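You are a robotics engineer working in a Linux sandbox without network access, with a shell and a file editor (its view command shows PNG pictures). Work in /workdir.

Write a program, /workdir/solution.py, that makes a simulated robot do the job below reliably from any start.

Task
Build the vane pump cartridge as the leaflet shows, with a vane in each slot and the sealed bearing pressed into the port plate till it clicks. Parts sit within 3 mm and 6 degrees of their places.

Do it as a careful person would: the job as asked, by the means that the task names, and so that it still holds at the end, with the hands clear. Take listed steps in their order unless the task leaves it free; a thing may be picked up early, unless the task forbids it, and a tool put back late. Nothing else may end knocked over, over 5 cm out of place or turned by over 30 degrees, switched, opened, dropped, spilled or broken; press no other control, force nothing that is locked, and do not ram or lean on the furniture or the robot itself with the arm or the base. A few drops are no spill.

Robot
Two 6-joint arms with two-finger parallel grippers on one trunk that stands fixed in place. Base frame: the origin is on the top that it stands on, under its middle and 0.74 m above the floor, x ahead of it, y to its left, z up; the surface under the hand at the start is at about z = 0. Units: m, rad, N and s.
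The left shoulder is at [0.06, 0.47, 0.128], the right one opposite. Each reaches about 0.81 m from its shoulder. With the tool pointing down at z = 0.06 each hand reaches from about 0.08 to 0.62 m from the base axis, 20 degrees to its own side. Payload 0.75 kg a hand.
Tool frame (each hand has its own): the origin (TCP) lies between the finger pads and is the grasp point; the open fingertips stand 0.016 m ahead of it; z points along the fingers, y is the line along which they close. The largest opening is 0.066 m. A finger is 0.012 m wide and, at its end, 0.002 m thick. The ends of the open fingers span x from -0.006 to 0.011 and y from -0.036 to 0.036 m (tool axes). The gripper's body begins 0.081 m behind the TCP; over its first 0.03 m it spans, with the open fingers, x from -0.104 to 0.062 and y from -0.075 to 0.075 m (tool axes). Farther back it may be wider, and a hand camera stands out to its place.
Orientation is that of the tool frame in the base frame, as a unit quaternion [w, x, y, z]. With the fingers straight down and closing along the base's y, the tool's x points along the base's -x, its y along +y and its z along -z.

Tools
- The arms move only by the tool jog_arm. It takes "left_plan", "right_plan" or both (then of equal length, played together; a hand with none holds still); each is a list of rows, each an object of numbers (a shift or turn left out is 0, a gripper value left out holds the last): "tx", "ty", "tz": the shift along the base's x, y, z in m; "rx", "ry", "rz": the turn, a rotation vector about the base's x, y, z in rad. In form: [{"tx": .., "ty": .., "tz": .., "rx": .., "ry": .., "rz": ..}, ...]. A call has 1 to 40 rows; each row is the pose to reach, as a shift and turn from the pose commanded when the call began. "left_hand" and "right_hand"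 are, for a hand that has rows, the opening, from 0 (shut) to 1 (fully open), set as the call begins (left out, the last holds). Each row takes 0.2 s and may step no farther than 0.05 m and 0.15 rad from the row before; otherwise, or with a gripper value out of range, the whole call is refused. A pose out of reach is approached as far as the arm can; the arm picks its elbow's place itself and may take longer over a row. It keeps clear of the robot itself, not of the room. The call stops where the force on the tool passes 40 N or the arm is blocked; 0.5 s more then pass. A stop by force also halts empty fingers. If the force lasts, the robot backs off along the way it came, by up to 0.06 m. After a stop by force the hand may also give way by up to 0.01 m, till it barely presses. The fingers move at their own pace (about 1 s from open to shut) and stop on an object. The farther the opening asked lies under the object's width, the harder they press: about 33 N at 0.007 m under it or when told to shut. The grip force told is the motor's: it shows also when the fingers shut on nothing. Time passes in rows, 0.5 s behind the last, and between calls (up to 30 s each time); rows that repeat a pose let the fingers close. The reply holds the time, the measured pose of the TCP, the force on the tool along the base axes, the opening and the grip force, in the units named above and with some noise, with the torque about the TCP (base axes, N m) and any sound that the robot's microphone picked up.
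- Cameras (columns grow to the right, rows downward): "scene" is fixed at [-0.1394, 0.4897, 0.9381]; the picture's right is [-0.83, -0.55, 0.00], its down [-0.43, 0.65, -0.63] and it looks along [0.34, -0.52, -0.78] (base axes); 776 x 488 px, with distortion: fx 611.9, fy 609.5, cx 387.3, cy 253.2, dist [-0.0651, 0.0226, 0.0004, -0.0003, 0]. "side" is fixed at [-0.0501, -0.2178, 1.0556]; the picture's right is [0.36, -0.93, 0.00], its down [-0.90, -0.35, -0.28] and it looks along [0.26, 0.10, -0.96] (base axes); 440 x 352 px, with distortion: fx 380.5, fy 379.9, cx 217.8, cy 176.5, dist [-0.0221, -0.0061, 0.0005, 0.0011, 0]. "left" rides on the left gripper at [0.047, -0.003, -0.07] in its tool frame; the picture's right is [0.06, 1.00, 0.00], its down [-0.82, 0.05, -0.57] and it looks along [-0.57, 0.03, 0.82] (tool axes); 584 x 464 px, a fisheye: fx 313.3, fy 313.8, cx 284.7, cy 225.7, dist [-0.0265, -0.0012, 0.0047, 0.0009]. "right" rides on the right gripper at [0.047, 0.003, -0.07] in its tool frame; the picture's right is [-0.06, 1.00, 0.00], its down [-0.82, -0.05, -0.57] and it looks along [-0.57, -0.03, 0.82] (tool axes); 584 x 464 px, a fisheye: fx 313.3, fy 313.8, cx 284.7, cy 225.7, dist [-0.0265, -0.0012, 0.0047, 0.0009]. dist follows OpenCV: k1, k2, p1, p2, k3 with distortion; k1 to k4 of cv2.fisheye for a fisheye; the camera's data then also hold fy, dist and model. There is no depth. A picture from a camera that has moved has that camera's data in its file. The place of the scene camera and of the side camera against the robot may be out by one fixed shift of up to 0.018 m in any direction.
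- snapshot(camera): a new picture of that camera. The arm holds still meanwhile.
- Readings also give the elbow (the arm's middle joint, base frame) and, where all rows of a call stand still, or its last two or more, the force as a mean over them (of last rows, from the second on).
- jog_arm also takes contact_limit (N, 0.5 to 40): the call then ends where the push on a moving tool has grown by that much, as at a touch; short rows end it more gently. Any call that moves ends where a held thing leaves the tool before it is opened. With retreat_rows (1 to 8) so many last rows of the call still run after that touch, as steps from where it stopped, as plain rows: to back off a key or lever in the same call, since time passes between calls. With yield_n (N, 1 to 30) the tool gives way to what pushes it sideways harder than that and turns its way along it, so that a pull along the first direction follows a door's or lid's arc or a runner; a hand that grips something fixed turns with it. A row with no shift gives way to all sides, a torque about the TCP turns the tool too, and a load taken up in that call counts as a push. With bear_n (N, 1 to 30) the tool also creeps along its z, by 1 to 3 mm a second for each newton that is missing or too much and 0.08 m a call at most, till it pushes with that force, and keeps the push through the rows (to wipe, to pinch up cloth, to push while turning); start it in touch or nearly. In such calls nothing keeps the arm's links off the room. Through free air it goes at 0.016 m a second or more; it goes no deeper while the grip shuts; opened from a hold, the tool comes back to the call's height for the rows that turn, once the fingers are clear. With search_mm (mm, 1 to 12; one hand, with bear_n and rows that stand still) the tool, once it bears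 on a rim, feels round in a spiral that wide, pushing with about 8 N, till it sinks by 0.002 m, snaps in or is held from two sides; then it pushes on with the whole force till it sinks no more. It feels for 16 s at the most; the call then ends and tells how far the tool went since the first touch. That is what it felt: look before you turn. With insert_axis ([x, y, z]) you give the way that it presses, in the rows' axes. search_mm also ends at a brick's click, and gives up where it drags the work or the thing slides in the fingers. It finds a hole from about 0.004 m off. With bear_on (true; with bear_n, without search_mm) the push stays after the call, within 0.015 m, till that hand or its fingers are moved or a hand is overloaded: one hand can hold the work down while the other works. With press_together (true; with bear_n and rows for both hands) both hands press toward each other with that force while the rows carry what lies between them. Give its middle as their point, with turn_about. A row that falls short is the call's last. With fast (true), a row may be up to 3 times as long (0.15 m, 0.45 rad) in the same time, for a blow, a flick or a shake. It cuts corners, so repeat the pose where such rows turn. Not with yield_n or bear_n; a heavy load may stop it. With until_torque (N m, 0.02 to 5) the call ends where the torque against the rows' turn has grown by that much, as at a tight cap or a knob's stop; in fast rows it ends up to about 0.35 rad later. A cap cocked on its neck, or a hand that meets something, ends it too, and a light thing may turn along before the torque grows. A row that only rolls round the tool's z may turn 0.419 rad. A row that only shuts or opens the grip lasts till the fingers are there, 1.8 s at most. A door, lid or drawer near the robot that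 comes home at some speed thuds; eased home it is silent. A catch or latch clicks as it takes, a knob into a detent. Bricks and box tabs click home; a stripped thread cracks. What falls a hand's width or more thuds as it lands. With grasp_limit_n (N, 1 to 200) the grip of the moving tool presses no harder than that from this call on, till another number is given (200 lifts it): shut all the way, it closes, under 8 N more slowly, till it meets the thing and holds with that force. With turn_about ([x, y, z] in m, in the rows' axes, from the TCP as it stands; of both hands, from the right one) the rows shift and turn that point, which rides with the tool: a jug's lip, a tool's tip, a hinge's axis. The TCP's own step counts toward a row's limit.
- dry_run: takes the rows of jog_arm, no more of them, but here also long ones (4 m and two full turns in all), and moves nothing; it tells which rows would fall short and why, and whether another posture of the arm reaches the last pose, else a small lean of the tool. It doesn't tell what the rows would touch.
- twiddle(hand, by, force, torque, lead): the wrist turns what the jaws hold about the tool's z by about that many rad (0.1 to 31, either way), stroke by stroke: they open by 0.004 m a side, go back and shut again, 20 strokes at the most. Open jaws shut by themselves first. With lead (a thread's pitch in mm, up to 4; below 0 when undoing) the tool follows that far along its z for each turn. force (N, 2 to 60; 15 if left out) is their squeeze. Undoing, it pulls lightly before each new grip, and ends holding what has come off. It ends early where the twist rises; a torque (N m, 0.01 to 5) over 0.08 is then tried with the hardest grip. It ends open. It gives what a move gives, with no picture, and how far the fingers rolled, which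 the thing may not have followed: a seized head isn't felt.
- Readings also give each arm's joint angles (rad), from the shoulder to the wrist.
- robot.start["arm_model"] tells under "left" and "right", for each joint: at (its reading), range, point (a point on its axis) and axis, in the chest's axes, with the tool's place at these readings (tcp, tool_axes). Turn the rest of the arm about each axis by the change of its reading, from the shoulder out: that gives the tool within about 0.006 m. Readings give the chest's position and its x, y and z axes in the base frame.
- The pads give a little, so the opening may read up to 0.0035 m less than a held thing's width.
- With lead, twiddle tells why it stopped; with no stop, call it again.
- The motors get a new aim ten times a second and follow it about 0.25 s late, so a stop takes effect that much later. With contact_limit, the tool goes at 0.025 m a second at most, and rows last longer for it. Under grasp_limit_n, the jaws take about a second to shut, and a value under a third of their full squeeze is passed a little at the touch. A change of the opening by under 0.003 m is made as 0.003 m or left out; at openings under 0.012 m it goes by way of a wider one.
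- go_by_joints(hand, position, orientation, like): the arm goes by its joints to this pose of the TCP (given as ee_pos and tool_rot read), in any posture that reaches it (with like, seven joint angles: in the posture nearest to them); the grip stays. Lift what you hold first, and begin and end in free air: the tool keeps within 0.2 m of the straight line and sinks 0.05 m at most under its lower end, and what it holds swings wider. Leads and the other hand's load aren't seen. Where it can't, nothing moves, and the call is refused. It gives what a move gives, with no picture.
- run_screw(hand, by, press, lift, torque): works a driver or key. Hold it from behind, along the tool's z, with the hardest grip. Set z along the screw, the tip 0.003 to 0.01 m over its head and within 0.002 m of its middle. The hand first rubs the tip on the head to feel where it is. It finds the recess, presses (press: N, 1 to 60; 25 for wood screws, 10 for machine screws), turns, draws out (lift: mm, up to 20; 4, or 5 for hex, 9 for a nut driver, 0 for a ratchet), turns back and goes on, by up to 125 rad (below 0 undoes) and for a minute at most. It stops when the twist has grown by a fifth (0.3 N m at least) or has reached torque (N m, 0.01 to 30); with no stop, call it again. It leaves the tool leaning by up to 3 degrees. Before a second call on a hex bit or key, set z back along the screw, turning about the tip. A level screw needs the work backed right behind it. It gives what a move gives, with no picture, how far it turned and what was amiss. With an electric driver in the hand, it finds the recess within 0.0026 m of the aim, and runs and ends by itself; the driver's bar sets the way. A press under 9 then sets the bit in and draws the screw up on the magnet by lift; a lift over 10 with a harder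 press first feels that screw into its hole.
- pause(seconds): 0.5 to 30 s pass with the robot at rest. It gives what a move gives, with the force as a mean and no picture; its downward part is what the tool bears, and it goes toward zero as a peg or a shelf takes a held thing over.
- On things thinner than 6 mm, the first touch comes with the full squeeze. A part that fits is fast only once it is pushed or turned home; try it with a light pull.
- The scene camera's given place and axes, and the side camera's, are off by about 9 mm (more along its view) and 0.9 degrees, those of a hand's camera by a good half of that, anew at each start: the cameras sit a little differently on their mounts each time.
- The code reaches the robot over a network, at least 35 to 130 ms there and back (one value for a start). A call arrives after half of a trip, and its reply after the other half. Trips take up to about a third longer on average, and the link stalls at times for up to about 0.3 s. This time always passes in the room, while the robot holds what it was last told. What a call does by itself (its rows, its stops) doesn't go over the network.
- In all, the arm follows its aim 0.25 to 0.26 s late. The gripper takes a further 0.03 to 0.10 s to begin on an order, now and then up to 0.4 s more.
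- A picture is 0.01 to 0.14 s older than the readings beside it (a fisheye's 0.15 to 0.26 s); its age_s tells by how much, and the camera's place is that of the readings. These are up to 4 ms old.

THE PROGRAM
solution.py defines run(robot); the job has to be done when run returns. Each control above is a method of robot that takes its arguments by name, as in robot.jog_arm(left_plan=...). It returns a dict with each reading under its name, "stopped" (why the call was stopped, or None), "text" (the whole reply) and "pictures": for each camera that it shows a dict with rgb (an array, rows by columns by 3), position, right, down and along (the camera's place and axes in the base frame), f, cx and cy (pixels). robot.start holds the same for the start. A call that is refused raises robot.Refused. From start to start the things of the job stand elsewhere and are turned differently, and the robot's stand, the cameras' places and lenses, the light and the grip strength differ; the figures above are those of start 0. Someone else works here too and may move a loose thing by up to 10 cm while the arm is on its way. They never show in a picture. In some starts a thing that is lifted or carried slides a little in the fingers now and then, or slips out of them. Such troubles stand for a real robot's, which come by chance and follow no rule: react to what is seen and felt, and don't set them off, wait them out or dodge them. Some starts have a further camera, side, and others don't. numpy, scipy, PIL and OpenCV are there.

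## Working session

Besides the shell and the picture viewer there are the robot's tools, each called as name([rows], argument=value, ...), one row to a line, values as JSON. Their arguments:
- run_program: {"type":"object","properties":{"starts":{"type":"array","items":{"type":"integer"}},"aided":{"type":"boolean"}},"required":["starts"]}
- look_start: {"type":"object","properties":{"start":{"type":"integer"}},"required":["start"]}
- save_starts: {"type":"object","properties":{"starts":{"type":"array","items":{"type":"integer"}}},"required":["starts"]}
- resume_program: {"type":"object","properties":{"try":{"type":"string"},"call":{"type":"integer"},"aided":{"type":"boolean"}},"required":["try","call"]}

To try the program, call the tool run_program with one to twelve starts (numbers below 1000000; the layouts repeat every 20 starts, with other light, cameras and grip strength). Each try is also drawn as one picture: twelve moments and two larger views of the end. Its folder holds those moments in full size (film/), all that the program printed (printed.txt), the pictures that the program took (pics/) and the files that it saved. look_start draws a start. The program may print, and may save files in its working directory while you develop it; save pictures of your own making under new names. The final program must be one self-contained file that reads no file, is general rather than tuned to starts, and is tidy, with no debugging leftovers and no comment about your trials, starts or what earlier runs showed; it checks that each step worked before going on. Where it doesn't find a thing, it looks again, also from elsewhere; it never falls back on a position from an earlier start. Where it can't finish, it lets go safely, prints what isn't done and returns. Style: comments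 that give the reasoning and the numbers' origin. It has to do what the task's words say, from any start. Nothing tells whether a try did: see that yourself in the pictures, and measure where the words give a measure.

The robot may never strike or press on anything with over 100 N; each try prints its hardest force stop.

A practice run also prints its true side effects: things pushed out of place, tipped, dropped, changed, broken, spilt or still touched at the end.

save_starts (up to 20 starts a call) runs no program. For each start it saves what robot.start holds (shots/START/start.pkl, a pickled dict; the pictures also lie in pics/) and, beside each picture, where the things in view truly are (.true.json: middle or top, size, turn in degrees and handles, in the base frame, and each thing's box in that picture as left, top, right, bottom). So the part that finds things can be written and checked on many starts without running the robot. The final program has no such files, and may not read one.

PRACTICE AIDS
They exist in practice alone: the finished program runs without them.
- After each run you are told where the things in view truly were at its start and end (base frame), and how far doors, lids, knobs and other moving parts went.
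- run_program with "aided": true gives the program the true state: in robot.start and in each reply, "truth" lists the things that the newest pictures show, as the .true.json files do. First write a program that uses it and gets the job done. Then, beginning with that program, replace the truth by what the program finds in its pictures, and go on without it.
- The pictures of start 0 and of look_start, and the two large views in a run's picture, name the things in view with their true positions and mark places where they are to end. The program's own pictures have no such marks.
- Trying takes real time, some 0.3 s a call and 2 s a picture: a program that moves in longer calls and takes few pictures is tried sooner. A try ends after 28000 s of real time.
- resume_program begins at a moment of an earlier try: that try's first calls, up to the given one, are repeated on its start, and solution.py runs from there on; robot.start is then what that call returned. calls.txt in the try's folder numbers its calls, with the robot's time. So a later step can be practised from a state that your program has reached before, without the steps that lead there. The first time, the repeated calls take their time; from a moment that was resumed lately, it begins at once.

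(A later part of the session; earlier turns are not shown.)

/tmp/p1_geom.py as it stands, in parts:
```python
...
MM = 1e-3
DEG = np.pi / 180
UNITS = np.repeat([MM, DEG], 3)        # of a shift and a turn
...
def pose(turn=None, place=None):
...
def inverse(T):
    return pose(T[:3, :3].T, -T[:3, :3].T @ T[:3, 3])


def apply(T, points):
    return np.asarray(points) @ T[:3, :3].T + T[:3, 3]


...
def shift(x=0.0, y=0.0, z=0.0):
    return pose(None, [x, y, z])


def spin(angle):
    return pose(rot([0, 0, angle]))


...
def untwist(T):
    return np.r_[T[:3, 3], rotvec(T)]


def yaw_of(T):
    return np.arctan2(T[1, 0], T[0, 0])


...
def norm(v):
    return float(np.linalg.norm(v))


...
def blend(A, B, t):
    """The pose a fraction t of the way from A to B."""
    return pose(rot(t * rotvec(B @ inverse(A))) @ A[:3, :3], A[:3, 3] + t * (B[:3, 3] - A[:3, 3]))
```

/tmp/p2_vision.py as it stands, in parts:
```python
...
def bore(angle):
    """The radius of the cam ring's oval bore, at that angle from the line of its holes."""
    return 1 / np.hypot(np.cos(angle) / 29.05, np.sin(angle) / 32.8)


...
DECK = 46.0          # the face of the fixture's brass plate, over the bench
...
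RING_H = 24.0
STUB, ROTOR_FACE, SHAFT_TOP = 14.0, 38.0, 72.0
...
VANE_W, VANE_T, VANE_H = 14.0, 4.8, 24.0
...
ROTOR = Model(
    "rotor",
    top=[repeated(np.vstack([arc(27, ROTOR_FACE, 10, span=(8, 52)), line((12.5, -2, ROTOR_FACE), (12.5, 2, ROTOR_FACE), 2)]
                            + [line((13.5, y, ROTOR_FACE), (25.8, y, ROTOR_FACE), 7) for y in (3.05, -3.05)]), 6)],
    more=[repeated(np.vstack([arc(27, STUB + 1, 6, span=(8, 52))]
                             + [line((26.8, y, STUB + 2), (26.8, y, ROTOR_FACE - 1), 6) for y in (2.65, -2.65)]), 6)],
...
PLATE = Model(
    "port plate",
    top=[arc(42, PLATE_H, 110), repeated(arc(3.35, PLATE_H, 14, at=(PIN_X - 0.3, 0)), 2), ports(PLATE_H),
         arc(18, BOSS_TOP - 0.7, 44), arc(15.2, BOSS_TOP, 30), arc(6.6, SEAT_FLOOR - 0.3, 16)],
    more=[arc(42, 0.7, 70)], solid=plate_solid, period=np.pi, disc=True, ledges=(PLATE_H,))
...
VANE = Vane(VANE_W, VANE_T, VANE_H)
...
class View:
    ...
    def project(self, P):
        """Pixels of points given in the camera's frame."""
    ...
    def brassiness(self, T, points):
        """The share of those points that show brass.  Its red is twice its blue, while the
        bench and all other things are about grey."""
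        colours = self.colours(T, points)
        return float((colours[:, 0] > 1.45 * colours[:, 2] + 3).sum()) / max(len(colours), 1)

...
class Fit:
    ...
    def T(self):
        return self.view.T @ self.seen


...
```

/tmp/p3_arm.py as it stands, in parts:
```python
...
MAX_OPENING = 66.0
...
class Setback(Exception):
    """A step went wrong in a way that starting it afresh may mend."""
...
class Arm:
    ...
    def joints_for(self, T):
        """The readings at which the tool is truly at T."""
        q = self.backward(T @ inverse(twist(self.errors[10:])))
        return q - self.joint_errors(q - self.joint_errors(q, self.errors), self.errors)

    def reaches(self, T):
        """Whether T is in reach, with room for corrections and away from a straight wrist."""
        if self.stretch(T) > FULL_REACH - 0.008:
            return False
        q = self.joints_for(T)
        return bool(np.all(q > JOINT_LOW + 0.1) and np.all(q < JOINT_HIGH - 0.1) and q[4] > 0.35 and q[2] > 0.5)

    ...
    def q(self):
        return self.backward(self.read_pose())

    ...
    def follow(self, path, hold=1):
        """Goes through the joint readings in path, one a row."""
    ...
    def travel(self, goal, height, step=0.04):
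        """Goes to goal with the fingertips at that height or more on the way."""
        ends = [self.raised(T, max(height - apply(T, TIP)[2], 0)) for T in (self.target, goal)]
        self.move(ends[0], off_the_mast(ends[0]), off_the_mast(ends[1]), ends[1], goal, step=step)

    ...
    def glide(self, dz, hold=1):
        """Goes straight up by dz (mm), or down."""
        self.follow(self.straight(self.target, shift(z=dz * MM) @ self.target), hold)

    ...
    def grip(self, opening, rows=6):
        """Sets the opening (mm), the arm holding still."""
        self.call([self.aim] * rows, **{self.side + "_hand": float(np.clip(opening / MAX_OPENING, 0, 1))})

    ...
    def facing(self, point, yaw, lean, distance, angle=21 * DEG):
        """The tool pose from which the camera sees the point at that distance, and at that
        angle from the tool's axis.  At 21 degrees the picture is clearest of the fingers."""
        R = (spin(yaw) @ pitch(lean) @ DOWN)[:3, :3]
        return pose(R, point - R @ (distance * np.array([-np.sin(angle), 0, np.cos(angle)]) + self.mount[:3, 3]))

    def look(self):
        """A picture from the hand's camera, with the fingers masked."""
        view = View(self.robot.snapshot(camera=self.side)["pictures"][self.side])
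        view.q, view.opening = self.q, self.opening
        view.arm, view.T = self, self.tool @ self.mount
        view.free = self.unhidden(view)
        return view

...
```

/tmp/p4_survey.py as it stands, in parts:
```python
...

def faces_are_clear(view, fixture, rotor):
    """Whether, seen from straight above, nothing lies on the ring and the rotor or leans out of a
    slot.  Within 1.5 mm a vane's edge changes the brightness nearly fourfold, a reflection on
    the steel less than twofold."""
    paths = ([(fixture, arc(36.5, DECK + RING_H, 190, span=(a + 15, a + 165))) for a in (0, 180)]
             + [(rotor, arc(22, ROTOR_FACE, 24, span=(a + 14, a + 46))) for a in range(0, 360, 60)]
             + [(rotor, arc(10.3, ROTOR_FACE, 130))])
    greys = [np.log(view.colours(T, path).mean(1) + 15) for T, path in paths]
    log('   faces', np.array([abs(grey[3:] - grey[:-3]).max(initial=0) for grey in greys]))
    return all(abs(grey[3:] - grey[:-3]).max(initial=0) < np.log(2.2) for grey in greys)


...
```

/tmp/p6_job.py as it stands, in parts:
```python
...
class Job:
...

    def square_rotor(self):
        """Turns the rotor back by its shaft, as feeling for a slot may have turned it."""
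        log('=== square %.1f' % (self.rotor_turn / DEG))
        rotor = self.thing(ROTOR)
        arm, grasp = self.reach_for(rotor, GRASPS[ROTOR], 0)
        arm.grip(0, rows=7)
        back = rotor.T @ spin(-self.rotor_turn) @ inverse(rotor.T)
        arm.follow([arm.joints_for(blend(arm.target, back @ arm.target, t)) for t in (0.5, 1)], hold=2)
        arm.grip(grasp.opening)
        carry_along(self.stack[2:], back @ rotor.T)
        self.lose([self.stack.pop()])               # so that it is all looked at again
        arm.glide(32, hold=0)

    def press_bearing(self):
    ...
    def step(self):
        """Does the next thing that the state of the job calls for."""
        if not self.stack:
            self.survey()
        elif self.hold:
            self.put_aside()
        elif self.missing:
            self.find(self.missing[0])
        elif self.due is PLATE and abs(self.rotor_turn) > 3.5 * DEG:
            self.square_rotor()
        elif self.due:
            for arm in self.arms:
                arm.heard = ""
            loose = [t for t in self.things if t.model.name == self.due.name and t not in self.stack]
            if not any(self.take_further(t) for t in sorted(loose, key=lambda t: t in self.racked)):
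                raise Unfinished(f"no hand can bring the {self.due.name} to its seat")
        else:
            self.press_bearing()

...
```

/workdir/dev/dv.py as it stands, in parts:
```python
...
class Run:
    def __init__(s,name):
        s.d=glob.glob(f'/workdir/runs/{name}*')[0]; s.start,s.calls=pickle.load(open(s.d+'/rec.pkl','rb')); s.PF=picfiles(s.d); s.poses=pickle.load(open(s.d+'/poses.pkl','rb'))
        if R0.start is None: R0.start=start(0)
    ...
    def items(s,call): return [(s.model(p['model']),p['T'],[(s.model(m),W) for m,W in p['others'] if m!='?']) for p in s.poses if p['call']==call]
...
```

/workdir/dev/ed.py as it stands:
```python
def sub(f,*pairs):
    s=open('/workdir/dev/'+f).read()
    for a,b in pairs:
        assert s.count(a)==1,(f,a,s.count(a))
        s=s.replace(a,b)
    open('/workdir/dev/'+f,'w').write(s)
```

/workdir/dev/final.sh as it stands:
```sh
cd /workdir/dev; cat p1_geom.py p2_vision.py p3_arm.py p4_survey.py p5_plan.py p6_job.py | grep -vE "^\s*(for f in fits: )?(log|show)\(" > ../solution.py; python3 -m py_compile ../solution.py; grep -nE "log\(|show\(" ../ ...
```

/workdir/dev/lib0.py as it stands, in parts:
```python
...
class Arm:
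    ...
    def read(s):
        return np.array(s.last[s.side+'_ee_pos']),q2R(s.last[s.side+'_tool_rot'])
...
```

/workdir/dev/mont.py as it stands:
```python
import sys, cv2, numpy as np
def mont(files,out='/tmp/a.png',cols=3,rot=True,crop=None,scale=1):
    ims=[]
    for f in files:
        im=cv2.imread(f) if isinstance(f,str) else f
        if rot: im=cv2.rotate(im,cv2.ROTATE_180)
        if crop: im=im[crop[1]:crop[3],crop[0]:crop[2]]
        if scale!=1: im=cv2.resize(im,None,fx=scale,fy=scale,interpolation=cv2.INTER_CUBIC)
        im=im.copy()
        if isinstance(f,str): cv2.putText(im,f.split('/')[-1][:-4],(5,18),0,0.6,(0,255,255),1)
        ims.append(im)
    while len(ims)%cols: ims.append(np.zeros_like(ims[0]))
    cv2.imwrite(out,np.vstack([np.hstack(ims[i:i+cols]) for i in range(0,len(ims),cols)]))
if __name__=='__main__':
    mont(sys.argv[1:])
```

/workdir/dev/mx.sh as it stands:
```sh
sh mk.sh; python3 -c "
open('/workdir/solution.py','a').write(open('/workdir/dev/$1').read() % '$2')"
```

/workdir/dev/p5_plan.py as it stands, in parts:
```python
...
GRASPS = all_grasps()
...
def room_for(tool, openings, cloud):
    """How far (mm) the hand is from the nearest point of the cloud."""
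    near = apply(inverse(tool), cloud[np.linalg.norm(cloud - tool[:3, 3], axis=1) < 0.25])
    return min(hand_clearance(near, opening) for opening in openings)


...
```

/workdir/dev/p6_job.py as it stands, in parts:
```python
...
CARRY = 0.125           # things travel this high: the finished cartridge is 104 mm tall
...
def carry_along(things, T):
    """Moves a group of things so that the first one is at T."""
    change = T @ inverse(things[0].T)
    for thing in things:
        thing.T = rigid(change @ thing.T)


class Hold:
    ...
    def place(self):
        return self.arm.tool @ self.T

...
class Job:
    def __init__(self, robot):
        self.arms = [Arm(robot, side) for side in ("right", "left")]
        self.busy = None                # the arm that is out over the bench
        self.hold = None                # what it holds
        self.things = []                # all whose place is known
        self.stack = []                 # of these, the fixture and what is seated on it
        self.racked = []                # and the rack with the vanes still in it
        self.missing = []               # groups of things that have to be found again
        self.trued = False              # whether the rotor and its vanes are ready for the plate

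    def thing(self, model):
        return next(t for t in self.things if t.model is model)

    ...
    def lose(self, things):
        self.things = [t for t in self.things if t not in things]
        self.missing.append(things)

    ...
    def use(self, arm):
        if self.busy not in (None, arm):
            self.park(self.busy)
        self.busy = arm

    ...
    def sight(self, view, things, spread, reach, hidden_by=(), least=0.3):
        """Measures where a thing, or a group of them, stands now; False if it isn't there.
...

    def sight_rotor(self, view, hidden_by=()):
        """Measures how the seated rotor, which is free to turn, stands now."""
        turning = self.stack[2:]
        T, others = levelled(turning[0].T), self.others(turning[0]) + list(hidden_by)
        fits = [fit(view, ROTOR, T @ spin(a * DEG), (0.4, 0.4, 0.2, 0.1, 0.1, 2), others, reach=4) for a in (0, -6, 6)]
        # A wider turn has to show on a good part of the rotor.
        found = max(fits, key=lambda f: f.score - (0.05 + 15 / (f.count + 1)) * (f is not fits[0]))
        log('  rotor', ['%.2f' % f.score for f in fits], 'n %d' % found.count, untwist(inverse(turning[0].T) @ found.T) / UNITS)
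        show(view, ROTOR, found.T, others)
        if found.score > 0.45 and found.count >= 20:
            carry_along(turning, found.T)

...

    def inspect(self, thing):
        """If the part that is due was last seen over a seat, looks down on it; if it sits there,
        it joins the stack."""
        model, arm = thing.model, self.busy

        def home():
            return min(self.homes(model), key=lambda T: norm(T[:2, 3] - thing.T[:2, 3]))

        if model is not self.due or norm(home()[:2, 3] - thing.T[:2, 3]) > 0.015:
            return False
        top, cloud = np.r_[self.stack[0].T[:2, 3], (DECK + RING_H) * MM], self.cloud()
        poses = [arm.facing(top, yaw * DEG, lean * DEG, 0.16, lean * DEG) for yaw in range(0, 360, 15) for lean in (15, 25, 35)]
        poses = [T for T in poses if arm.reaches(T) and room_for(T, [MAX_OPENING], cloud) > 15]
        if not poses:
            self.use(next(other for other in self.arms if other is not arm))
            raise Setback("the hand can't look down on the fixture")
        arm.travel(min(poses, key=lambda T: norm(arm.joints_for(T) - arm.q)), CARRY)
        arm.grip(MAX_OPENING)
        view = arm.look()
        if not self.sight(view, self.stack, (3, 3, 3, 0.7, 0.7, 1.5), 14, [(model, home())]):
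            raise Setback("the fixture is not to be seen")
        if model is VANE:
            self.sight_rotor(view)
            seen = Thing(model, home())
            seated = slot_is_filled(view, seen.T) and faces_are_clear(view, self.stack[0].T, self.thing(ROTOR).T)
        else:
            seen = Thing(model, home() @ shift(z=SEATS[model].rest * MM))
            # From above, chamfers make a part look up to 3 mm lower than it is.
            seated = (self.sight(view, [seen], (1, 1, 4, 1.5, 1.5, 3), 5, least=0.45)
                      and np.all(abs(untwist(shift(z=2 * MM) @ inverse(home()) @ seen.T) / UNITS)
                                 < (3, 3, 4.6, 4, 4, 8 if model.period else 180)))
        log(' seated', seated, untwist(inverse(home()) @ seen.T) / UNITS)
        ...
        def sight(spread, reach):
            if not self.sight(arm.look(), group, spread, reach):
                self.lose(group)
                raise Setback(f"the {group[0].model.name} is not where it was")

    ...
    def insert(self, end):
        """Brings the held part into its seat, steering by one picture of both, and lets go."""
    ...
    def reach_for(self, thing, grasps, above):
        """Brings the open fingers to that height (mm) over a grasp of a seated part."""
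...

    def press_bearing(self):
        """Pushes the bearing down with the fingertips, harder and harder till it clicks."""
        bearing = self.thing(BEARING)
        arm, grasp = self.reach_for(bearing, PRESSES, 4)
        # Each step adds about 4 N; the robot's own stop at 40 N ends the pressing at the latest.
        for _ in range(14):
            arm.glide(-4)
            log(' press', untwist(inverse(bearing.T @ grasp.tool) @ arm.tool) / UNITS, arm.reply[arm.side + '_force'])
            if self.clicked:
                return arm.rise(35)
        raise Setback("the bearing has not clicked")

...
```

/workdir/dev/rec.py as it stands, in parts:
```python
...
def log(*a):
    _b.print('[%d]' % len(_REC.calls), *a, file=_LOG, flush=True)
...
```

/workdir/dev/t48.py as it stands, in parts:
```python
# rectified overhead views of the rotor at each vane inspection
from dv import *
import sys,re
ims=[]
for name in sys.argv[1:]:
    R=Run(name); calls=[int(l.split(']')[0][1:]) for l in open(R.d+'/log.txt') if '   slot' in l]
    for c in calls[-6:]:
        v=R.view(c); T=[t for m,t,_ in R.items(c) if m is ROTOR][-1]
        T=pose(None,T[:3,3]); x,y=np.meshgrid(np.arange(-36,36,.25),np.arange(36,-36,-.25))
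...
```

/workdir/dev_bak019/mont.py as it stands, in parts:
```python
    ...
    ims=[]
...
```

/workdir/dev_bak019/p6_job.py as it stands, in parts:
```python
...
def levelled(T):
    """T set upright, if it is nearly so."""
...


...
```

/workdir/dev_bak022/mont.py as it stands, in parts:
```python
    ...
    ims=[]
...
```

resume_program(try="037_start88", call=387)

```text
start 88: the program ran to its end; ended at 1608 s after 329 calls; force stops 0; side effects: none; picture: runs/039_start88/film.png
truly, at the start (base frame, m): cam ring middle [0.321, 0.216, 0.012], turned -126.0 degrees; slotted rotor middle [0.384, 0.08, 0.033], turned 44.0 degrees; carbon vane middle [0.282, -0.135, 0.016], turned 0.0 degrees; carbon vane middle [0.282, -0.167, 0.016], turned 0.0 degrees; carbon vane middle [0.282, -0.199, 0.016], turned 0.0 degrees; carbon vane middle [0.282, -0.231, 0.016], turned 0.0 degrees; carbon vane middle [0.281, -0.263, 0.016], turned 0.0 degrees; carbon vane middle [0.281, -0.295, 0.016], turned 0.0 degrees; port plate middle [0.397, -0.102, 0.01], turned 116.0 degrees; sealed bearing middle [0.152, -0.19, 0.005], turned -103.0 degrees; vane rack middle [0.282, -0.215, 0.006], turned -90.0 degrees; leaflet middle [0.595, 0.017, 0.133], turned -93.0 degrees; rotor block middle [0.32, 0.335, 0.008], turned -90.0 degrees
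truly, at the end (base frame, m): cam ring middle [0.285, 0.05, 0.058], turned 90.0 degrees; slotted rotor middle [0.285, 0.05, 0.068], turned -121.0 degrees; carbon vane middle [0.295, 0.031, 0.058], turned -62.0 degrees; carbon vane middle [0.305, 0.05, 0.058], turned 179.0 degrees; carbon vane middle [0.295, 0.067, 0.058], turned -121.0 degrees; carbon vane middle [0.275, 0.069, 0.058], turned -61.0 degrees; carbon vane middle [0.265, 0.05, 0.058], turned -1.0 degrees; carbon vane middle [0.274, 0.033, 0.058], turned 59.0 degrees; port plate middle [0.397, -0.102, 0.01], turned 116.0 degrees; sealed bearing middle [0.152, -0.19, 0.005], turned -103.0 degrees; rotor block middle [0.32, 0.335, 0.008], turned -90.0 degrees; vane rack middle [0.277, -0.221, 0.006], turned -90.0 degrees
Not done, as too many setbacks.  Not fitted: {'port plate': 1, 'bearing': 1}.  The bearing is not pressed home.
```

```bash
cd /workdir/dev; sed -n 1,90p ../runs/039_start88/log.txt | cut -c1-170
```

```text
[0] === square 1.9
[4]   sight fixture 9 score 0.62 n 821 [-0.84 -0.57  0.6  -0.29  0.88 -0.56] tilt 0.2
[4]  reach off [  1.47  -0.98 -31.67  -0.37  -1.1   -0.77]
[5]   land 0 [-1.25  0.55  0.9 ]
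[6]   sight fixture 9 score 0.59 n 770 [ 0.02  0.29  0.53  0.15  0.09 -0.17] tilt 0.1
[6]  reach off [  1.6    0.52 -12.34   0.48  -0.2   -0.2 ]
[7]   land 1 [ 0.07  0.82 -1.41]
[8]   sight fixture 9 score 0.54 n 711 [-0.47 -0.59  0.57 -0.46  0.14  0.14] tilt 0.5
[8]  reach off [-0.4   0.71  1.95 -0.44 -0.15  0.07]
[9]   sink 8.0 lag 7.5 [0.41 0.26] [-1.9, 5.2, 10.8]
[9]  pinch [-0.7   0.13  1.43 -0.09 -0.38 -0.06] [-1.9, 5.2, 10.8]
[10]  pinch [-0.41 -0.17  1.93 -0.09 -0.27  0.05] 11.4 [-0.9, 2.6, 10.7]
[11]  pinch [ 2.19 -5.55  1.44  0.81 -0.47  0.39] 56.5 [1.9, -4.3, 9.4]
[15]   sight fixture 8 score 0.72 n 758 [ 0.61  0.68 -1.57  1.03 -0.46  0.65] tilt 0.6
[15]   rotor ['0.85', '0.88', '0.83'] n 182 [-0.19  0.31 -0.01  0.61 -0.46 -0.56]
[15]    slot 18 brassy 0.00
[15]    faces [0.07 0.04 0.01 0.02 0.   0.01 0.01 0.01 0.01]
[15]  seated True [0. 0. 0. 0. 0. 0.]
[15] === square 1.4
[19]   sight fixture 9 score 0.62 n 825 [-0.27 -0.09  0.31 -0.4   0.1  -0.57] tilt 0.2
[19]  reach off [ -0.43   0.56 -33.93  -0.     0.11  -0.5 ]
[20]   land 0 [-1.02  1.56  0.33]
[21]   sight fixture 9 score 0.55 n 763 [ 0.35  0.14  1.07 -0.35 -0.21  0.19] tilt 0.4
[21]  reach off [ -1.01  -0.77 -11.28   0.25  -0.16  -0.18]
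[22]   land 1 [ 0.5  -0.83 -0.24]
[23]   sight fixture 9 score 0.48 n 725 [-0.22 -0.21  0.06 -0.16 -0.04  0.26] tilt 0.5
[23]  reach off [ 0.76  0.88  0.31  0.08 -0.06  0.32]
[24]   land 2 [ 0.39 -0.07 -0.27]
[25]   sight fixture 9 score 0.49 n 725 [-0.06  0.1  -0.08 -0.01 -0.08  0.01] tilt 0.6
[25]  reach off [ 0.57  0.19  0.19 -0.03 -0.15  0.09]
[26]   sink 8.0 lag 6.4 [ 0.71 -0.54] [2.5, -3.5, 12.6]
[26]  pinch [ 0.88  0.67  0.8  -0.13 -0.03 -0.15] [2.5, -3.5, 12.6]
[27]  pinch [ 1.7   0.15  1.61 -0.25  0.2  -0.17] 11.4 [-2.6, 5.1, 8.6]
[28]  pinch [-1.1   6.63  0.62 -1.28  0.41  0.39] 55.800000000000004 [0.1, -3.6, 9.0]
[32]   sight fixture 8 score 0.73 n 753 [ 1.41  0.11 -1.58  0.59 -0.54 -0.26] tilt 1.1
[32]   rotor ['0.83', '0.83', '0.56'] n 182 [ 0.21  0.39  0.03  0.74 -0.33 -2.08]
[32]    slot 18 brassy 0.00
[32]    faces [0.07 0.09 0.2  0.08 0.21 0.01 0.01 0.01 0.06]
[32]  seated True [0. 0. 0. 0. 0. 0.]
[32] === square -0.7
[35]   sight fixture 9 score 0.65 n 837 [-1.17  0.13  0.45 -0.06  0.89 -0.15] tilt 0.2
[35]  reach off [  0.35   0.05 -35.43  -0.15   1.15   0.01]
[36]   land 0 [-0.11  0.59  0.81]
[37]   sight fixture 9 score 0.58 n 768 [-0.54  0.02  0.86 -0.21  0.09  0.9 ] tilt 0.1
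[37]  reach off [  0.1   -0.22 -11.96   0.07   0.13   0.96]
[38]   land 1 [-0.8  -0.71  0.68]
[39]   sight fixture 9 score 0.51 n 724 [-0.25 -0.02  0.05 -0.06  0.46 -0.15] tilt 0.4
[39]  reach off [-1.26  0.81 -0.58 -0.18  0.47 -0.22]
[40]   land 2 [ 0.08 -0.04  0.14]
[41]   sight fixture 9 score 0.52 n 725 [-0.49 -0.21 -0.29  0.04  0.06  0.04] tilt 0.5
[41]  reach off [ 0.47 -0.24 -0.43 -0.01  0.08 -0.05]
[42]   sink 8.0 lag 6.3 [ 0.41 -0.23] [1.6, -2.5, 14.0]
[42]  pinch [ 0.81 -0.05  0.25 -0.12  0.08 -0.07] [1.6, -2.5, 14.0]
[43]  pinch [ 2.56 -0.23  0.92 -0.47  0.56  0.03] 11.2 [-2.0, 5.7, 9.5]
[44]  pinch [-0.56  5.08  0.31 -1.38  0.44  0.71] 56.5 [-0.7, -0.8, 8.1]
[48]   sight fixture 8 score 0.77 n 765 [ 2.35 -0.06 -0.97  0.2  -1.35 -0.85] tilt 0.9
[48]   rotor ['0.86', '0.86', '0.52'] n 184 [ 0.1  -0.07  0.02 -0.13 -0.1  -2.09]
[48]    slot 18 brassy 0.00
[48]    faces [0.07 0.09 0.2  0.24 0.02 0.01 0.01 0.01 0.02]
[48]  seated True [0. 0. 0. 0. 0. 0.]
[48] === square -2.8
[52]   sight fixture 9 score 0.64 n 813 [-1.33 -0.53  0.75 -0.03  1.01  0.33] tilt 0.2
[52]  reach off [  0.94   2.9  -33.62   0.12  -1.23   0.35]
[53]   land 0 [-0.7   0.6   1.03]
[54]   sight fixture 9 score 0.62 n 760 [-0.26  0.98  0.69  0.68  0.15 -0.21] tilt 0.8
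[54]  reach off [  0.97   0.77 -12.33   0.83  -0.17  -0.46]
[55]   land 1 [-0.75 -0.6  -0.58]
[56]   sight fixture 9 score 0.53 n 713 [ 0.25 -0.79  0.35 -0.84  0.08  0.25] tilt 0.4
[56]  reach off [ 1.05 -1.16  0.94 -0.84  0.02  0.17]
[57]   land 2 [ 0.97  0.09 -0.39]
[58]   sight fixture 9 score 0.53 n 711 [ 0.13 -0.27 -0.24 -0.14 -0.08 -0.26] tilt 0.3
[58]  reach off [-0.96  0.2   0.13 -0.26  0.19 -0.46]
[59]   sink 8.0 lag 5.8 [ 0.89 -0.39] [2.4, -3.9, 13.1]
[59]  pinch [-0.92 -0.28  1.34 -0.16  0.07 -0.36] [2.4, -3.9, 13.1]
[60]  pinch [-2.38 -0.15  1.47  0.52 -0.42 -0.39] 11.2 [2.1, -1.4, 11.7]
[61]  pinch [ 0.16 -4.67  1.27  1.09 -0.43  0.19] 56.699999999999996 [-0.2, 0.1, 7.9]
[65]   sight fixture 8 score 0.79 n 757 [ 0.39 -0.12 -1.64  0.51 -0.55  0.16] tilt 0.4
[65]   rotor ['0.86', '0.85', '0.57'] n 184 [-0.05 -0.36  0.   -0.61  0.12 -2.07]
[65]    slot 18 brassy 0.00
[65]    faces [0.06 0.03 0.01 0.01 0.02 0.01 0.03 0.02 0.02]
[65]  seated True [0. 0. 0. 0. 0. 0.]
[65] === square -4.9
[69]   sight fixture 9 score 0.67 n 831 [-0.17  1.09  0.8  -0.07  0.22 -0.41] tilt 0.3
[69]  reach off [  0.62   1.6  -33.79   0.01   0.36  -0.22]
[70]   land 0 [ 0.17 -0.53  0.62]
[71]   sight fixture 9 score 0.57 n 770 [-0.23  0.29  0.49 -0.05 -0.21  0.62] tilt 0.3
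[71]  reach off [  0.8    0.83 -12.14  -0.19  -0.16   0.32]
[72]   land 1 [-1.04  1.63 -0.03]
[73]   sight fixture 9 score 0.48 n 727 [-0.08 -0.09  0.74 -0.07  0.14  0.21] tilt 0.2
[73]  reach off [-1.28 -1.54  0.77  0.05  0.21  0.18]
```

```bash
cd /workdir/dev; sed -i 's/for c in calls\[-6:\]:/for c in calls[:6]:/' t48.py; python3 t48.py 039_start88
```

```text
(no output)
```

View /tmp/a.png

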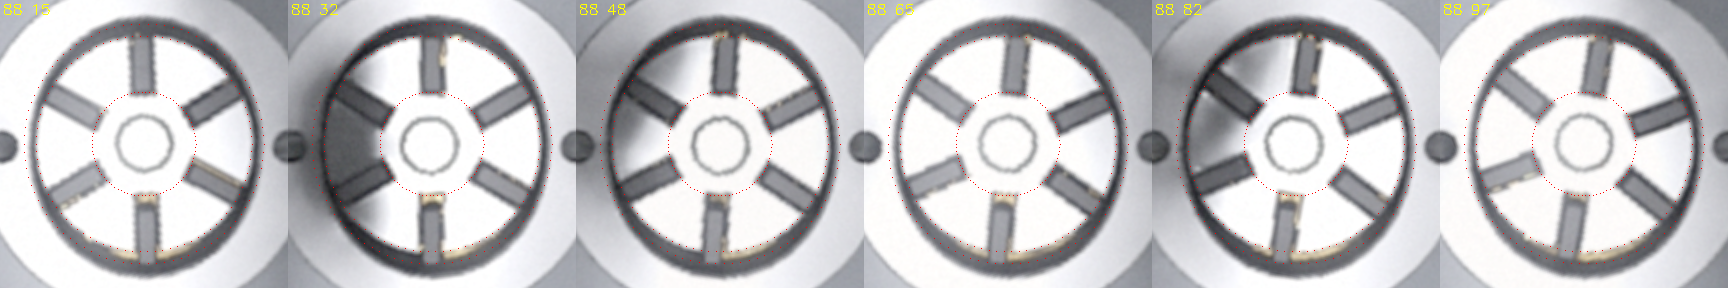

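```bash
cd /workdir/dev; cp ../dev_bak038/p5_plan.py ../dev_bak038/p6_job.py .; cat > /tmp/e.py <<'E'
import sys; sys.path.insert(0,'/workdir/dev')
from ed import sub
sub('p4_survey.py',
('''def faces_are_clear(''','''def sticks_out(view, T):
    """Whether the vane whose place is T lies over 2.2 mm outside it.  Seen from straight above
    its outer end, it then covers the brass there."""
    points = list(product([VANE_W / 2 + 2.2], (-0.8, 0, 0.8), [VANE_H - 1]))
    log('   sticks', [round(view.brassiness(T, np.add(points, [d, 0, 0])), 1) for d in np.arange(-3, 3.1, 0.5)])
    return view.brassiness(T, points) < 0.5


def faces_are_clear('''))
sub('p6_job.py',
('''    def sight_rotor(self, view, hidden_by=()):
        """Measures how the seated rotor, which is free to turn, stands now."""''',
'''    def sight_rotor(self, view, hidden_by=(), widest=6):
        """Measures how the seated rotor stands now, which may have turned by widest degrees."""'''),
('''others, reach=4) for a in (0, -6, 6)]''','''others, reach=4)
                for a in sorted(range(-widest, widest + 1, 6), key=abs)]'''),
('''    def inspect(self, thing):
        """If the part that is due was last seen over a seat, looks down on it; if it sits there,
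        it joins the stack."""
        model, arm = thing.model, self.busy
''','''    def look_down(self, place, hidden_by=()):
        """A view of the stack from straight over that place."""
        arm, top, cloud = self.busy, np.r_[place[:2, 3], (DECK + RING_H) * MM], self.cloud()
        poses = [arm.facing(top, yaw * DEG, lean * DEG, 0.16, lean * DEG) for yaw in range(0, 360, 15) for lean in (15, 25, 35)]
        poses = [T for T in poses if arm.reaches(T) and room_for(T, [MAX_OPENING], cloud) > 15]
        if not poses:
            self.use(next(other for other in self.arms if other is not arm))
            raise Setback("the hand can't look down on the fixture")
        arm.travel(min(poses, key=lambda T: norm(arm.joints_for(T) - arm.q)), CARRY)
        arm.grip(MAX_OPENING)
        view = arm.look()
        if not self.sight(view, self.stack, (3, 3, 3, 0.7, 0.7, 1.5), 14, hidden_by):
            raise Setback("the fixture is not to be seen")
        if self.due in (VANE, PLATE) and PLATE not in dict(hidden_by):
            self.sight_rotor(view, widest=24)
        return view

    def inspect(self, thing):
        """If the part that is due was last seen over a seat, looks down on it; if it sits there,
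        it joins the stack."""
        model = thing.model
'''),
('''        top, cloud = np.r_[self.stack[0].T[:2, 3], (DECK + RING_H) * MM], self.cloud()
        poses = [arm.facing(top, yaw * DEG, lean * DEG, 0.16, lean * DEG) for yaw in range(0, 360, 15) for lean in (15, 25, 35)]
        poses = [T for T in poses if arm.reaches(T) and room_for(T, [MAX_OPENING], cloud) > 15]
        if not poses:
            self.use(next(other for other in self.arms if other is not arm))
            raise Setback("the hand can't look down on the fixture")
        arm.travel(min(poses, key=lambda T: norm(arm.joints_for(T) - arm.q)), CARRY)
        arm.grip(MAX_OPENING)
        view = arm.look()
        if not self.sight(view, self.stack, (3, 3, 3, 0.7, 0.7, 1.5), 14, [(model, home())]):
            raise Setback("the fixture is not to be seen")
        if model is VANE:
            self.sight_rotor(view)
''','''        view = self.look_down(self.stack[0].T, [(model, home())])
        if model is VANE:
            self.sight_rotor(view, widest=24)
'''),
('''        if self.due in (VANE, PLATE) and PLATE not in dict(hidden_by):
            self.sight_rotor(view, widest=24)
''',''),
('''    def square_rotor(self):
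        """Turns the rotor back by its shaft, as feeling for a slot may have turned it."""
        log('=== square %.1f' % (self.rotor_turn / DEG))
        rotor = self.thing(ROTOR)
        arm, grasp = self.reach_for(rotor, GRASPS[ROTOR], 0)
        arm.grip(0, rows=7)
        back = rotor.T @ spin(-self.rotor_turn) @ inverse(rotor.T)
        arm.follow([arm.joints_for(blend(arm.target, back @ arm.target, t)) for t in (0.5, 1)], hold=2)
        arm.grip(grasp.opening)
        carry_along(self.stack[2:], back @ rotor.T)
        self.lose([self.stack.pop()])               # so that it is all looked at again
        arm.glide(32, hold=0)
''','''    def square_rotor(self, detour=0.0):
        """Turns the rotor back by its shaft, as feeling for a slot may have turned it; first, it
        is turned on by the angle detour."""
        log('=== square %.1f' % (self.rotor_turn / DEG), detour)
        rotor = self.thing(ROTOR)
        arm, grasp = self.reach_for(rotor, [g for g in GRASPS[ROTOR] if g.cost == 0], 0)
        arm.grip(0, rows=7)
        axis, tool = levelled(rotor.T), arm.target
        detour *= arm.sense * np.sign(arm.q[5])     # the way in which the last joint has room
        angles = np.r_[np.linspace(0, detour, 15), np.linspace(detour, -self.rotor_turn, 15)]
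        carry_along(self.stack[2:], rotor.T @ spin(-self.rotor_turn))
        self.lose([self.stack.pop()])               # so that it is all looked at again
        try:
            arm.follow([arm.joints_for(axis @ spin(a) @ inverse(axis) @ tool) for a in angles], hold=2)
            log(' turned', arm.opening, untwist(inverse(arm.target) @ arm.tool) / UNITS, arm.reply[arm.side + '_force'])
        finally:
            arm.grip(grasp.opening)
        arm.glide(32, hold=0)

    def check_vanes(self):
        """A vane may bounce outwards as it drops home, and on the long axis of the bore it has
        room to go over 3 mm.  A quarter turn then makes the ring's wall push it back to 2 mm."""
        for vane in self.stack[3:]:
            if bore(yaw_of(inverse(self.stack[0].T) @ vane.T)) > 31:
                view = self.look_down(vane.T @ shift(9 * MM))
                self.sight_rotor(view)
                if sticks_out(view, vane.T):
                    self.square_rotor(detour=90 * DEG)
                    break
        self.vanes_checked = True
'''),
('''        elif self.due is PLATE and abs(self.rotor_turn) > 3.5 * DEG:''','''        elif self.due is PLATE and not self.vanes_checked:
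            self.check_vanes()
        elif self.due is PLATE and abs(self.rotor_turn) > 3.5 * DEG:'''),
('''        self.missing = []               # groups of things that have to be found again
''','''        self.missing = []               # groups of things that have to be found again
        self.vanes_checked = False
'''))
E
python3 /tmp/e.py; cat > x5.py <<'E'

# ---- experiment: stop before the plate
N = %s
_st = Job.step
def _few(self):
    if self.due is PLATE and self.vanes_checked and not self.missing:
        print('turn', self.rotor_turn / DEG)
        self.square_rotor = lambda **k: print('still out'); self.check_vanes()
        raise SystemExit
    return _st(self)
Job.step = _few
def run(robot, _r=run):
    try: _r(robot)
    except SystemExit: pass
E
sh mx.sh x5.py 1; grep -n "class Thing" -A4 p5_plan.py; grep -n "thing.T = home()" p6_job.py
```

```text
RESUMING
13:class Thing:
14-    def __init__(self, model, T):
15-        self.model, self.T = model, T
16-        self.handled = False            # once it has been in the fingers, it may have fallen anywhere
17-
347:            thing.T = home() @ shift(z=SEATS[model].rest * MM) @ spin(yaw_of(inverse(home()) @ seen.T) * (model is ROTOR))
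```

resume_program(try="037_start88", call=387)

```text
start 88: the program ran to its end; ended at 955 s after 21 calls; force stops 0; side effects: none; picture: runs/040_start88/film.png
truly, at the start (base frame, m): cam ring middle [0.321, 0.216, 0.012], turned -126.0 degrees; slotted rotor middle [0.384, 0.08, 0.033], turned 44.0 degrees; carbon vane middle [0.282, -0.135, 0.016], turned 0.0 degrees; carbon vane middle [0.282, -0.167, 0.016], turned 0.0 degrees; carbon vane middle [0.282, -0.199, 0.016], turned 0.0 degrees; carbon vane middle [0.282, -0.231, 0.016], turned 0.0 degrees; carbon vane middle [0.281, -0.263, 0.016], turned 0.0 degrees; carbon vane middle [0.281, -0.295, 0.016], turned 0.0 degrees; port plate middle [0.397, -0.102, 0.01], turned 116.0 degrees; sealed bearing middle [0.152, -0.19, 0.005], turned -103.0 degrees; vane rack middle [0.282, -0.215, 0.006], turned -90.0 degrees; leaflet middle [0.595, 0.017, 0.133], turned -93.0 degrees; rotor block middle [0.32, 0.335, 0.008], turned -90.0 degrees
truly, at the end (base frame, m): cam ring middle [0.285, 0.05, 0.058], turned 90.0 degrees; slotted rotor middle [0.285, 0.05, 0.068], turned -92.0 degrees; carbon vane middle [0.302, 0.04, 0.058], turned -35.0 degrees; carbon vane middle [0.303, 0.06, 0.058], turned -155.0 degrees; carbon vane middle [0.286, 0.07, 0.058], turned -94.0 degrees; carbon vane middle [0.267, 0.062, 0.058], turned -35.0 degrees; carbon vane middle [0.267, 0.041, 0.058], turned 28.0 degrees; carbon vane middle [0.284, 0.027, 0.058], turned 84.0 degrees; port plate middle [0.397, -0.102, 0.01], turned 116.0 degrees; sealed bearing middle [0.152, -0.19, 0.005], turned -103.0 degrees; leaflet middle [0.595, 0.017, 0.133], turned -93.0 degrees; vane rack middle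 [0.277, -0.221, 0.006], turned -90.0 degrees; rotor block middle [0.32, 0.335, 0.008], turned -90.0 degrees
turn -1.8682577893390038
still out
```

```bash
cd /workdir/dev; cut -c1-170 ../runs/040_start88/log.txt; cat > t57.py <<'E'
from dv import *
import sys
ims=[]
for name in sys.argv[1:]:
  for d in sorted(glob.glob(f'/workdir/runs/{name}*')):
    R=Run(d.split('/')[-1]); calls=[int(l.split(']')[0][1:]) for l in open(R.d+'/log.txt') if '   sticks' in l]
    for c in calls:
        v=R.view(c); T=[t for m,t,_ in R.items(c) if m is ROTOR][-1]
        T=pose(None,T[:3,3]); x,y=np.meshgrid(np.arange(-18,18,.2),np.arange(36,-36,-.2))
        P=np.dstack([x,y,np.full_like(x,ROTOR_FACE)])*MM
        uv=v.project(apply(inverse(v.T)@T,P)).astype(np.float32)
        im=cv2.remap(v.rgb[...,::-1],uv[...,0],uv[...,1],cv2.INTER_CUBIC)
        im=(255*(im/255.)**.7).astype(np.uint8)
        for r in (13,27,30):
            for a in np.arange(0,360,4)*DEG:
                if abs(r*np.cos(a))<17: im[int(180+5*r*np.sin(a)),int(90+5*r*np.cos(a))]=(0,0,255)
        cv2.putText(im,f'{d[-3:]} {c}',(2,14),0,.5,(0,255,255)); ims.append(im)
while len(ims)>8 and len(ims)%8: ims.append(ims[0]*0)
cv2.imwrite('/tmp/a.png',np.vstack([np.hstack(ims[i:i+8]) for i in range(0,len(ims),8)]))
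E
python3 t57.py 040
```

```text
[3]   sight fixture 9 score 0.69 n 921 [ 0.61  0.32  0.05 -0.19 -0.18 -0.33] tilt 1.1
[3]   rotor ['0.87', '0.69', '0.84'] n 247 [-0.01  0.26 -0.04  0.24  0.04  0.46]
[3]    sticks [0.0, 0.0, 0.0, 0.0, 0.0, 0.0, 0.3, 1.0, 1.0, 1.0, 1.0, 1.0, 0.3]
[3] === square 2.4 1.5707963267948966
[7]   sight fixture 9 score 0.68 n 807 [-1.16 -1.18  0.4  -0.32  1.11  0.07] tilt 0.4
[7]  reach off [ -0.42   3.47 -32.21   0.34  -1.37  -0.25]
[8]   land 0 [-1.65  0.35 -0.66]
[9]   sight fixture 9 score 0.63 n 756 [ 0.23 -0.14  0.53 -0.08 -0.05  0.27] tilt 0.5
[9]  reach off [  1.55   1.31 -11.78  -0.06   0.19   0.12]
[10]   land 1 [-0.22 -0.59 -0.18]
[11]   sight fixture 9 score 0.58 n 717 [-0.42 -0.09  0.74 -0.12  0.23  0.32] tilt 0.6
[11]  reach off [ 0.52 -0.51  0.91 -0.09 -0.35  0.46]
[13]  turned 11.4 [ 0.5   0.37  3.26 -0.08  0.12  0.21] [7.0, -14.0, -1.7]
[18]   sight fixture 8 score 0.77 n 759 [ 0.44  0.57 -1.73  0.79 -0.58 -0.37] tilt 0.4
[18]   rotor ['0.84', '0.79', '0.66', '0.44', '0.41', '0.44', '0.38', '0.37', '0.32'] n 182 [ 0.34 -0.39 -0.03 -0.55 -0.45 -1.87]
[18]    slot 18 brassy 0.00
[18]    faces [0.08 0.04 0.05 0.01 0.01 0.02 0.01 0.03 0.02]
[18]  seated True [0. 0. 0. 0. 0. 0.]
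[21]   sight fixture 9 score 0.68 n 927 [-0.16  0.27  0.24 -0.22  0.13 -0.21] tilt 0.2
[21]   rotor ['0.83', '0.84', '0.85'] n 246 [ 0.21 -0.01  0.01  0.14 -0.21 -0.52]
[21]    sticks [0.0, 0.0, 0.0, 0.0, 0.0, 0.0, 0.0, 0.0, 1.0, 1.0, 1.0, 0.3, 0.0]
[21] cpu 2.484740669
```

View /tmp/a.png

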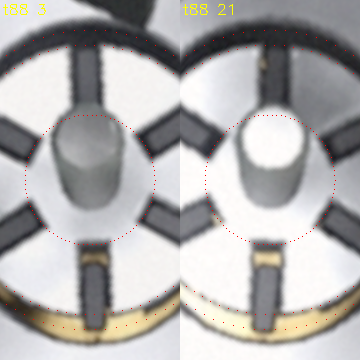

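```bash
cd /workdir/dev; cat > /tmp/e.py <<'E'
import sys,re; sys.path.insert(0,'/workdir/dev')
from ed import sub
s=open('p6_job.py').read()
a=s.index('    def square_rotor('); b=s.index('    def press_bearing(')
s=s[:a]+'''    def turn_rotor(self, slots=0):
        """Turns the rotor by its shaft: on by that many slots, and to where the leaflet shows it."""
        log('=== square %.1f' % (self.rotor_turn / DEG), slots)
        rotor = self.thing(ROTOR)
        arm, grasp = self.reach_for(rotor, [g for g in GRASPS[ROTOR] if g.cost == 0], 0)
        arm.grip(0, rows=7)
        if abs(arm.opening - grasp.width) > 3.5:
            arm.grip(grasp.opening)
            raise Setback("the fingers have missed the shaft")
        # On is the way in which the last joint has room.  The rotor trails the hand by 2 degrees.
        angle = slots * ROTOR.period * arm.sense * np.sign(arm.q[5]) - self.rotor_turn
        axis, tool = levelled(rotor.T), arm.target
        path = [axis @ spin(a) @ inverse(axis) @ tool for a in np.linspace(0, angle + np.sign(angle) * 2 * DEG, 3 + 10 * slots)]
        carry_along(self.stack[2:], axis @ spin(angle))
        self.lose([self.stack.pop()])               # so that it is all looked at again
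        try:
            arm.follow([arm.joints_for(T) for T in path], hold=2)
            log(' turned', arm.opening, untwist(inverse(arm.target) @ arm.tool) / UNITS, arm.reply[arm.side + '_force'])
        finally:
            arm.grip(grasp.opening)
        arm.glide(32, hold=0)

    def check_vanes(self):
        """A vane may slip outwards as it drops home, and on the long axis of the bore it has room
        to go over 3 mm.  Turned past the short axis, it is pushed back by the ring's wall."""
        for vane in self.stack[3:]:
            if bore(yaw_of(inverse(self.stack[0].T) @ vane.T)) > 31:
                view = self.look_down(vane.T @ shift(9 * MM))
                self.sight_rotor(view)
                if sticks_out(view, vane.T):
                    return self.turn_rotor(slots=2)
        self.vanes_checked = True

'''+s[b:]
s=s.replace('''abs(self.rotor_turn) > 3.5 * DEG:
            self.square_rotor()''','''abs(self.rotor_turn) > 2.5 * DEG:
            self.turn_rotor()''')
open('p6_job.py','w').write(s)
sub('p4_survey.py',('over 2.2 mm outside it','over 2.5 mm outside it'),('VANE_W / 2 + 2.2]','VANE_W / 2 + 2.5]'))
E
python3 /tmp/e.py; cat > x5.py <<'E'

# ---- experiment: stop before the plate
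N = %s
_so = sticks_out; _k = []
def sticks_out(view, T):
    r = _so(view, T); _k.append(1)
    return r or len(_k) <= N
_st = Job.step
def _few(self):
    if self.due is PLATE and self.vanes_checked and not self.missing and abs(self.rotor_turn) < 2.5 * DEG:
        print('turn', self.rotor_turn / DEG)
        raise SystemExit
    return _st(self)
Job.step = _few
def run(robot, _r=run):
    try: _r(robot)
    except SystemExit: pass
E
sh mx.sh x5.py 1
```

```text
RESUMING
```

resume_program(try="037_start88", call=387)

```text
start 88: the program ran to its end; ended at 963 s after 26 calls; force stops 0; side effects: none; picture: runs/041_start88/film.png
truly, at the start (base frame, m): cam ring middle [0.321, 0.216, 0.012], turned -126.0 degrees; slotted rotor middle [0.384, 0.08, 0.033], turned 44.0 degrees; carbon vane middle [0.282, -0.135, 0.016], turned 0.0 degrees; carbon vane middle [0.282, -0.167, 0.016], turned 0.0 degrees; carbon vane middle [0.282, -0.199, 0.016], turned 0.0 degrees; carbon vane middle [0.282, -0.231, 0.016], turned 0.0 degrees; carbon vane middle [0.281, -0.263, 0.016], turned 0.0 degrees; carbon vane middle [0.281, -0.295, 0.016], turned 0.0 degrees; port plate middle [0.397, -0.102, 0.01], turned 116.0 degrees; sealed bearing middle [0.152, -0.19, 0.005], turned -103.0 degrees; vane rack middle [0.282, -0.215, 0.006], turned -90.0 degrees; leaflet middle [0.595, 0.017, 0.133], turned -93.0 degrees; rotor block middle [0.32, 0.335, 0.008], turned -90.0 degrees
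truly, at the end (base frame, m): cam ring middle [0.285, 0.05, 0.058], turned 90.0 degrees; slotted rotor middle [0.285, 0.05, 0.068], turned 148.0 degrees; carbon vane middle [0.268, 0.04, 0.058], turned -151.0 degrees; carbon vane middle [0.284, 0.027, 0.058], turned 91.0 degrees; carbon vane middle [0.302, 0.039, 0.058], turned 148.0 degrees; carbon vane middle [0.303, 0.059, 0.058], turned -149.0 degrees; carbon vane middle [0.285, 0.069, 0.058], turned -90.0 degrees; carbon vane middle [0.267, 0.061, 0.058], turned -29.0 degrees; port plate middle [0.397, -0.102, 0.01], turned 116.0 degrees; sealed bearing middle [0.152, -0.19, 0.005], turned -103.0 degrees; vane rack middle [0.277, -0.221, 0.006], turned -90.0 degrees; leaflet middle [0.595, 0.017, 0.133], turned -93.0 degrees; rotor block middle [0.32, 0.335, 0.008], turned -90.0 degrees
turn -1.552016872628095
```

```bash
cd /workdir/dev; grep -E "sticks|===|turned|rotor \[" ../runs/041_start88/log.txt | cut -c1-170;  python3 t57.py 041
```

```text
[3]   rotor ['0.87', '0.70', '0.86'] n 247 [-0.01  0.26 -0.04  0.24  0.04  0.5 ]
[3]    sticks [0.0, 0.0, 0.0, 0.0, 0.0, 0.0, 1.0, 1.0, 1.0, 1.0, 1.0, 1.0, 0.0]
[3] === square 2.4 2
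[15]  turned 11.4 [ 0.52  0.37  0.59 -0.25  0.05 -0.14] [5.9, -14.0, -0.3]
[20]   rotor ['0.86', '0.83', '0.60', '0.46', '0.48', '0.45', '0.45', '0.41', '0.35'] n 181 [ 0.49  0.16 -0.01 -0.75 -0.28 -1.27]
[23]   rotor ['0.86', '0.85', '0.68'] n 248 [ 0.38  0.03 -0.03 -0.02 -0.24 -0.52]
[23]    sticks [0.7, 1.0, 0.3, 0.0, 0.0, 0.3, 1.0, 1.0, 1.0, 1.0, 1.0, 0.3, 0.0]
[26]   rotor ['0.88', '0.80', '0.84'] n 247 [-0.32  0.02 -0.07 -0.15  0.01  0.23]
[26]    sticks [0.0, 0.0, 0.0, 0.0, 0.0, 0.0, 1.0, 1.0, 1.0, 1.0, 1.0, 0.3, 0.0]
```

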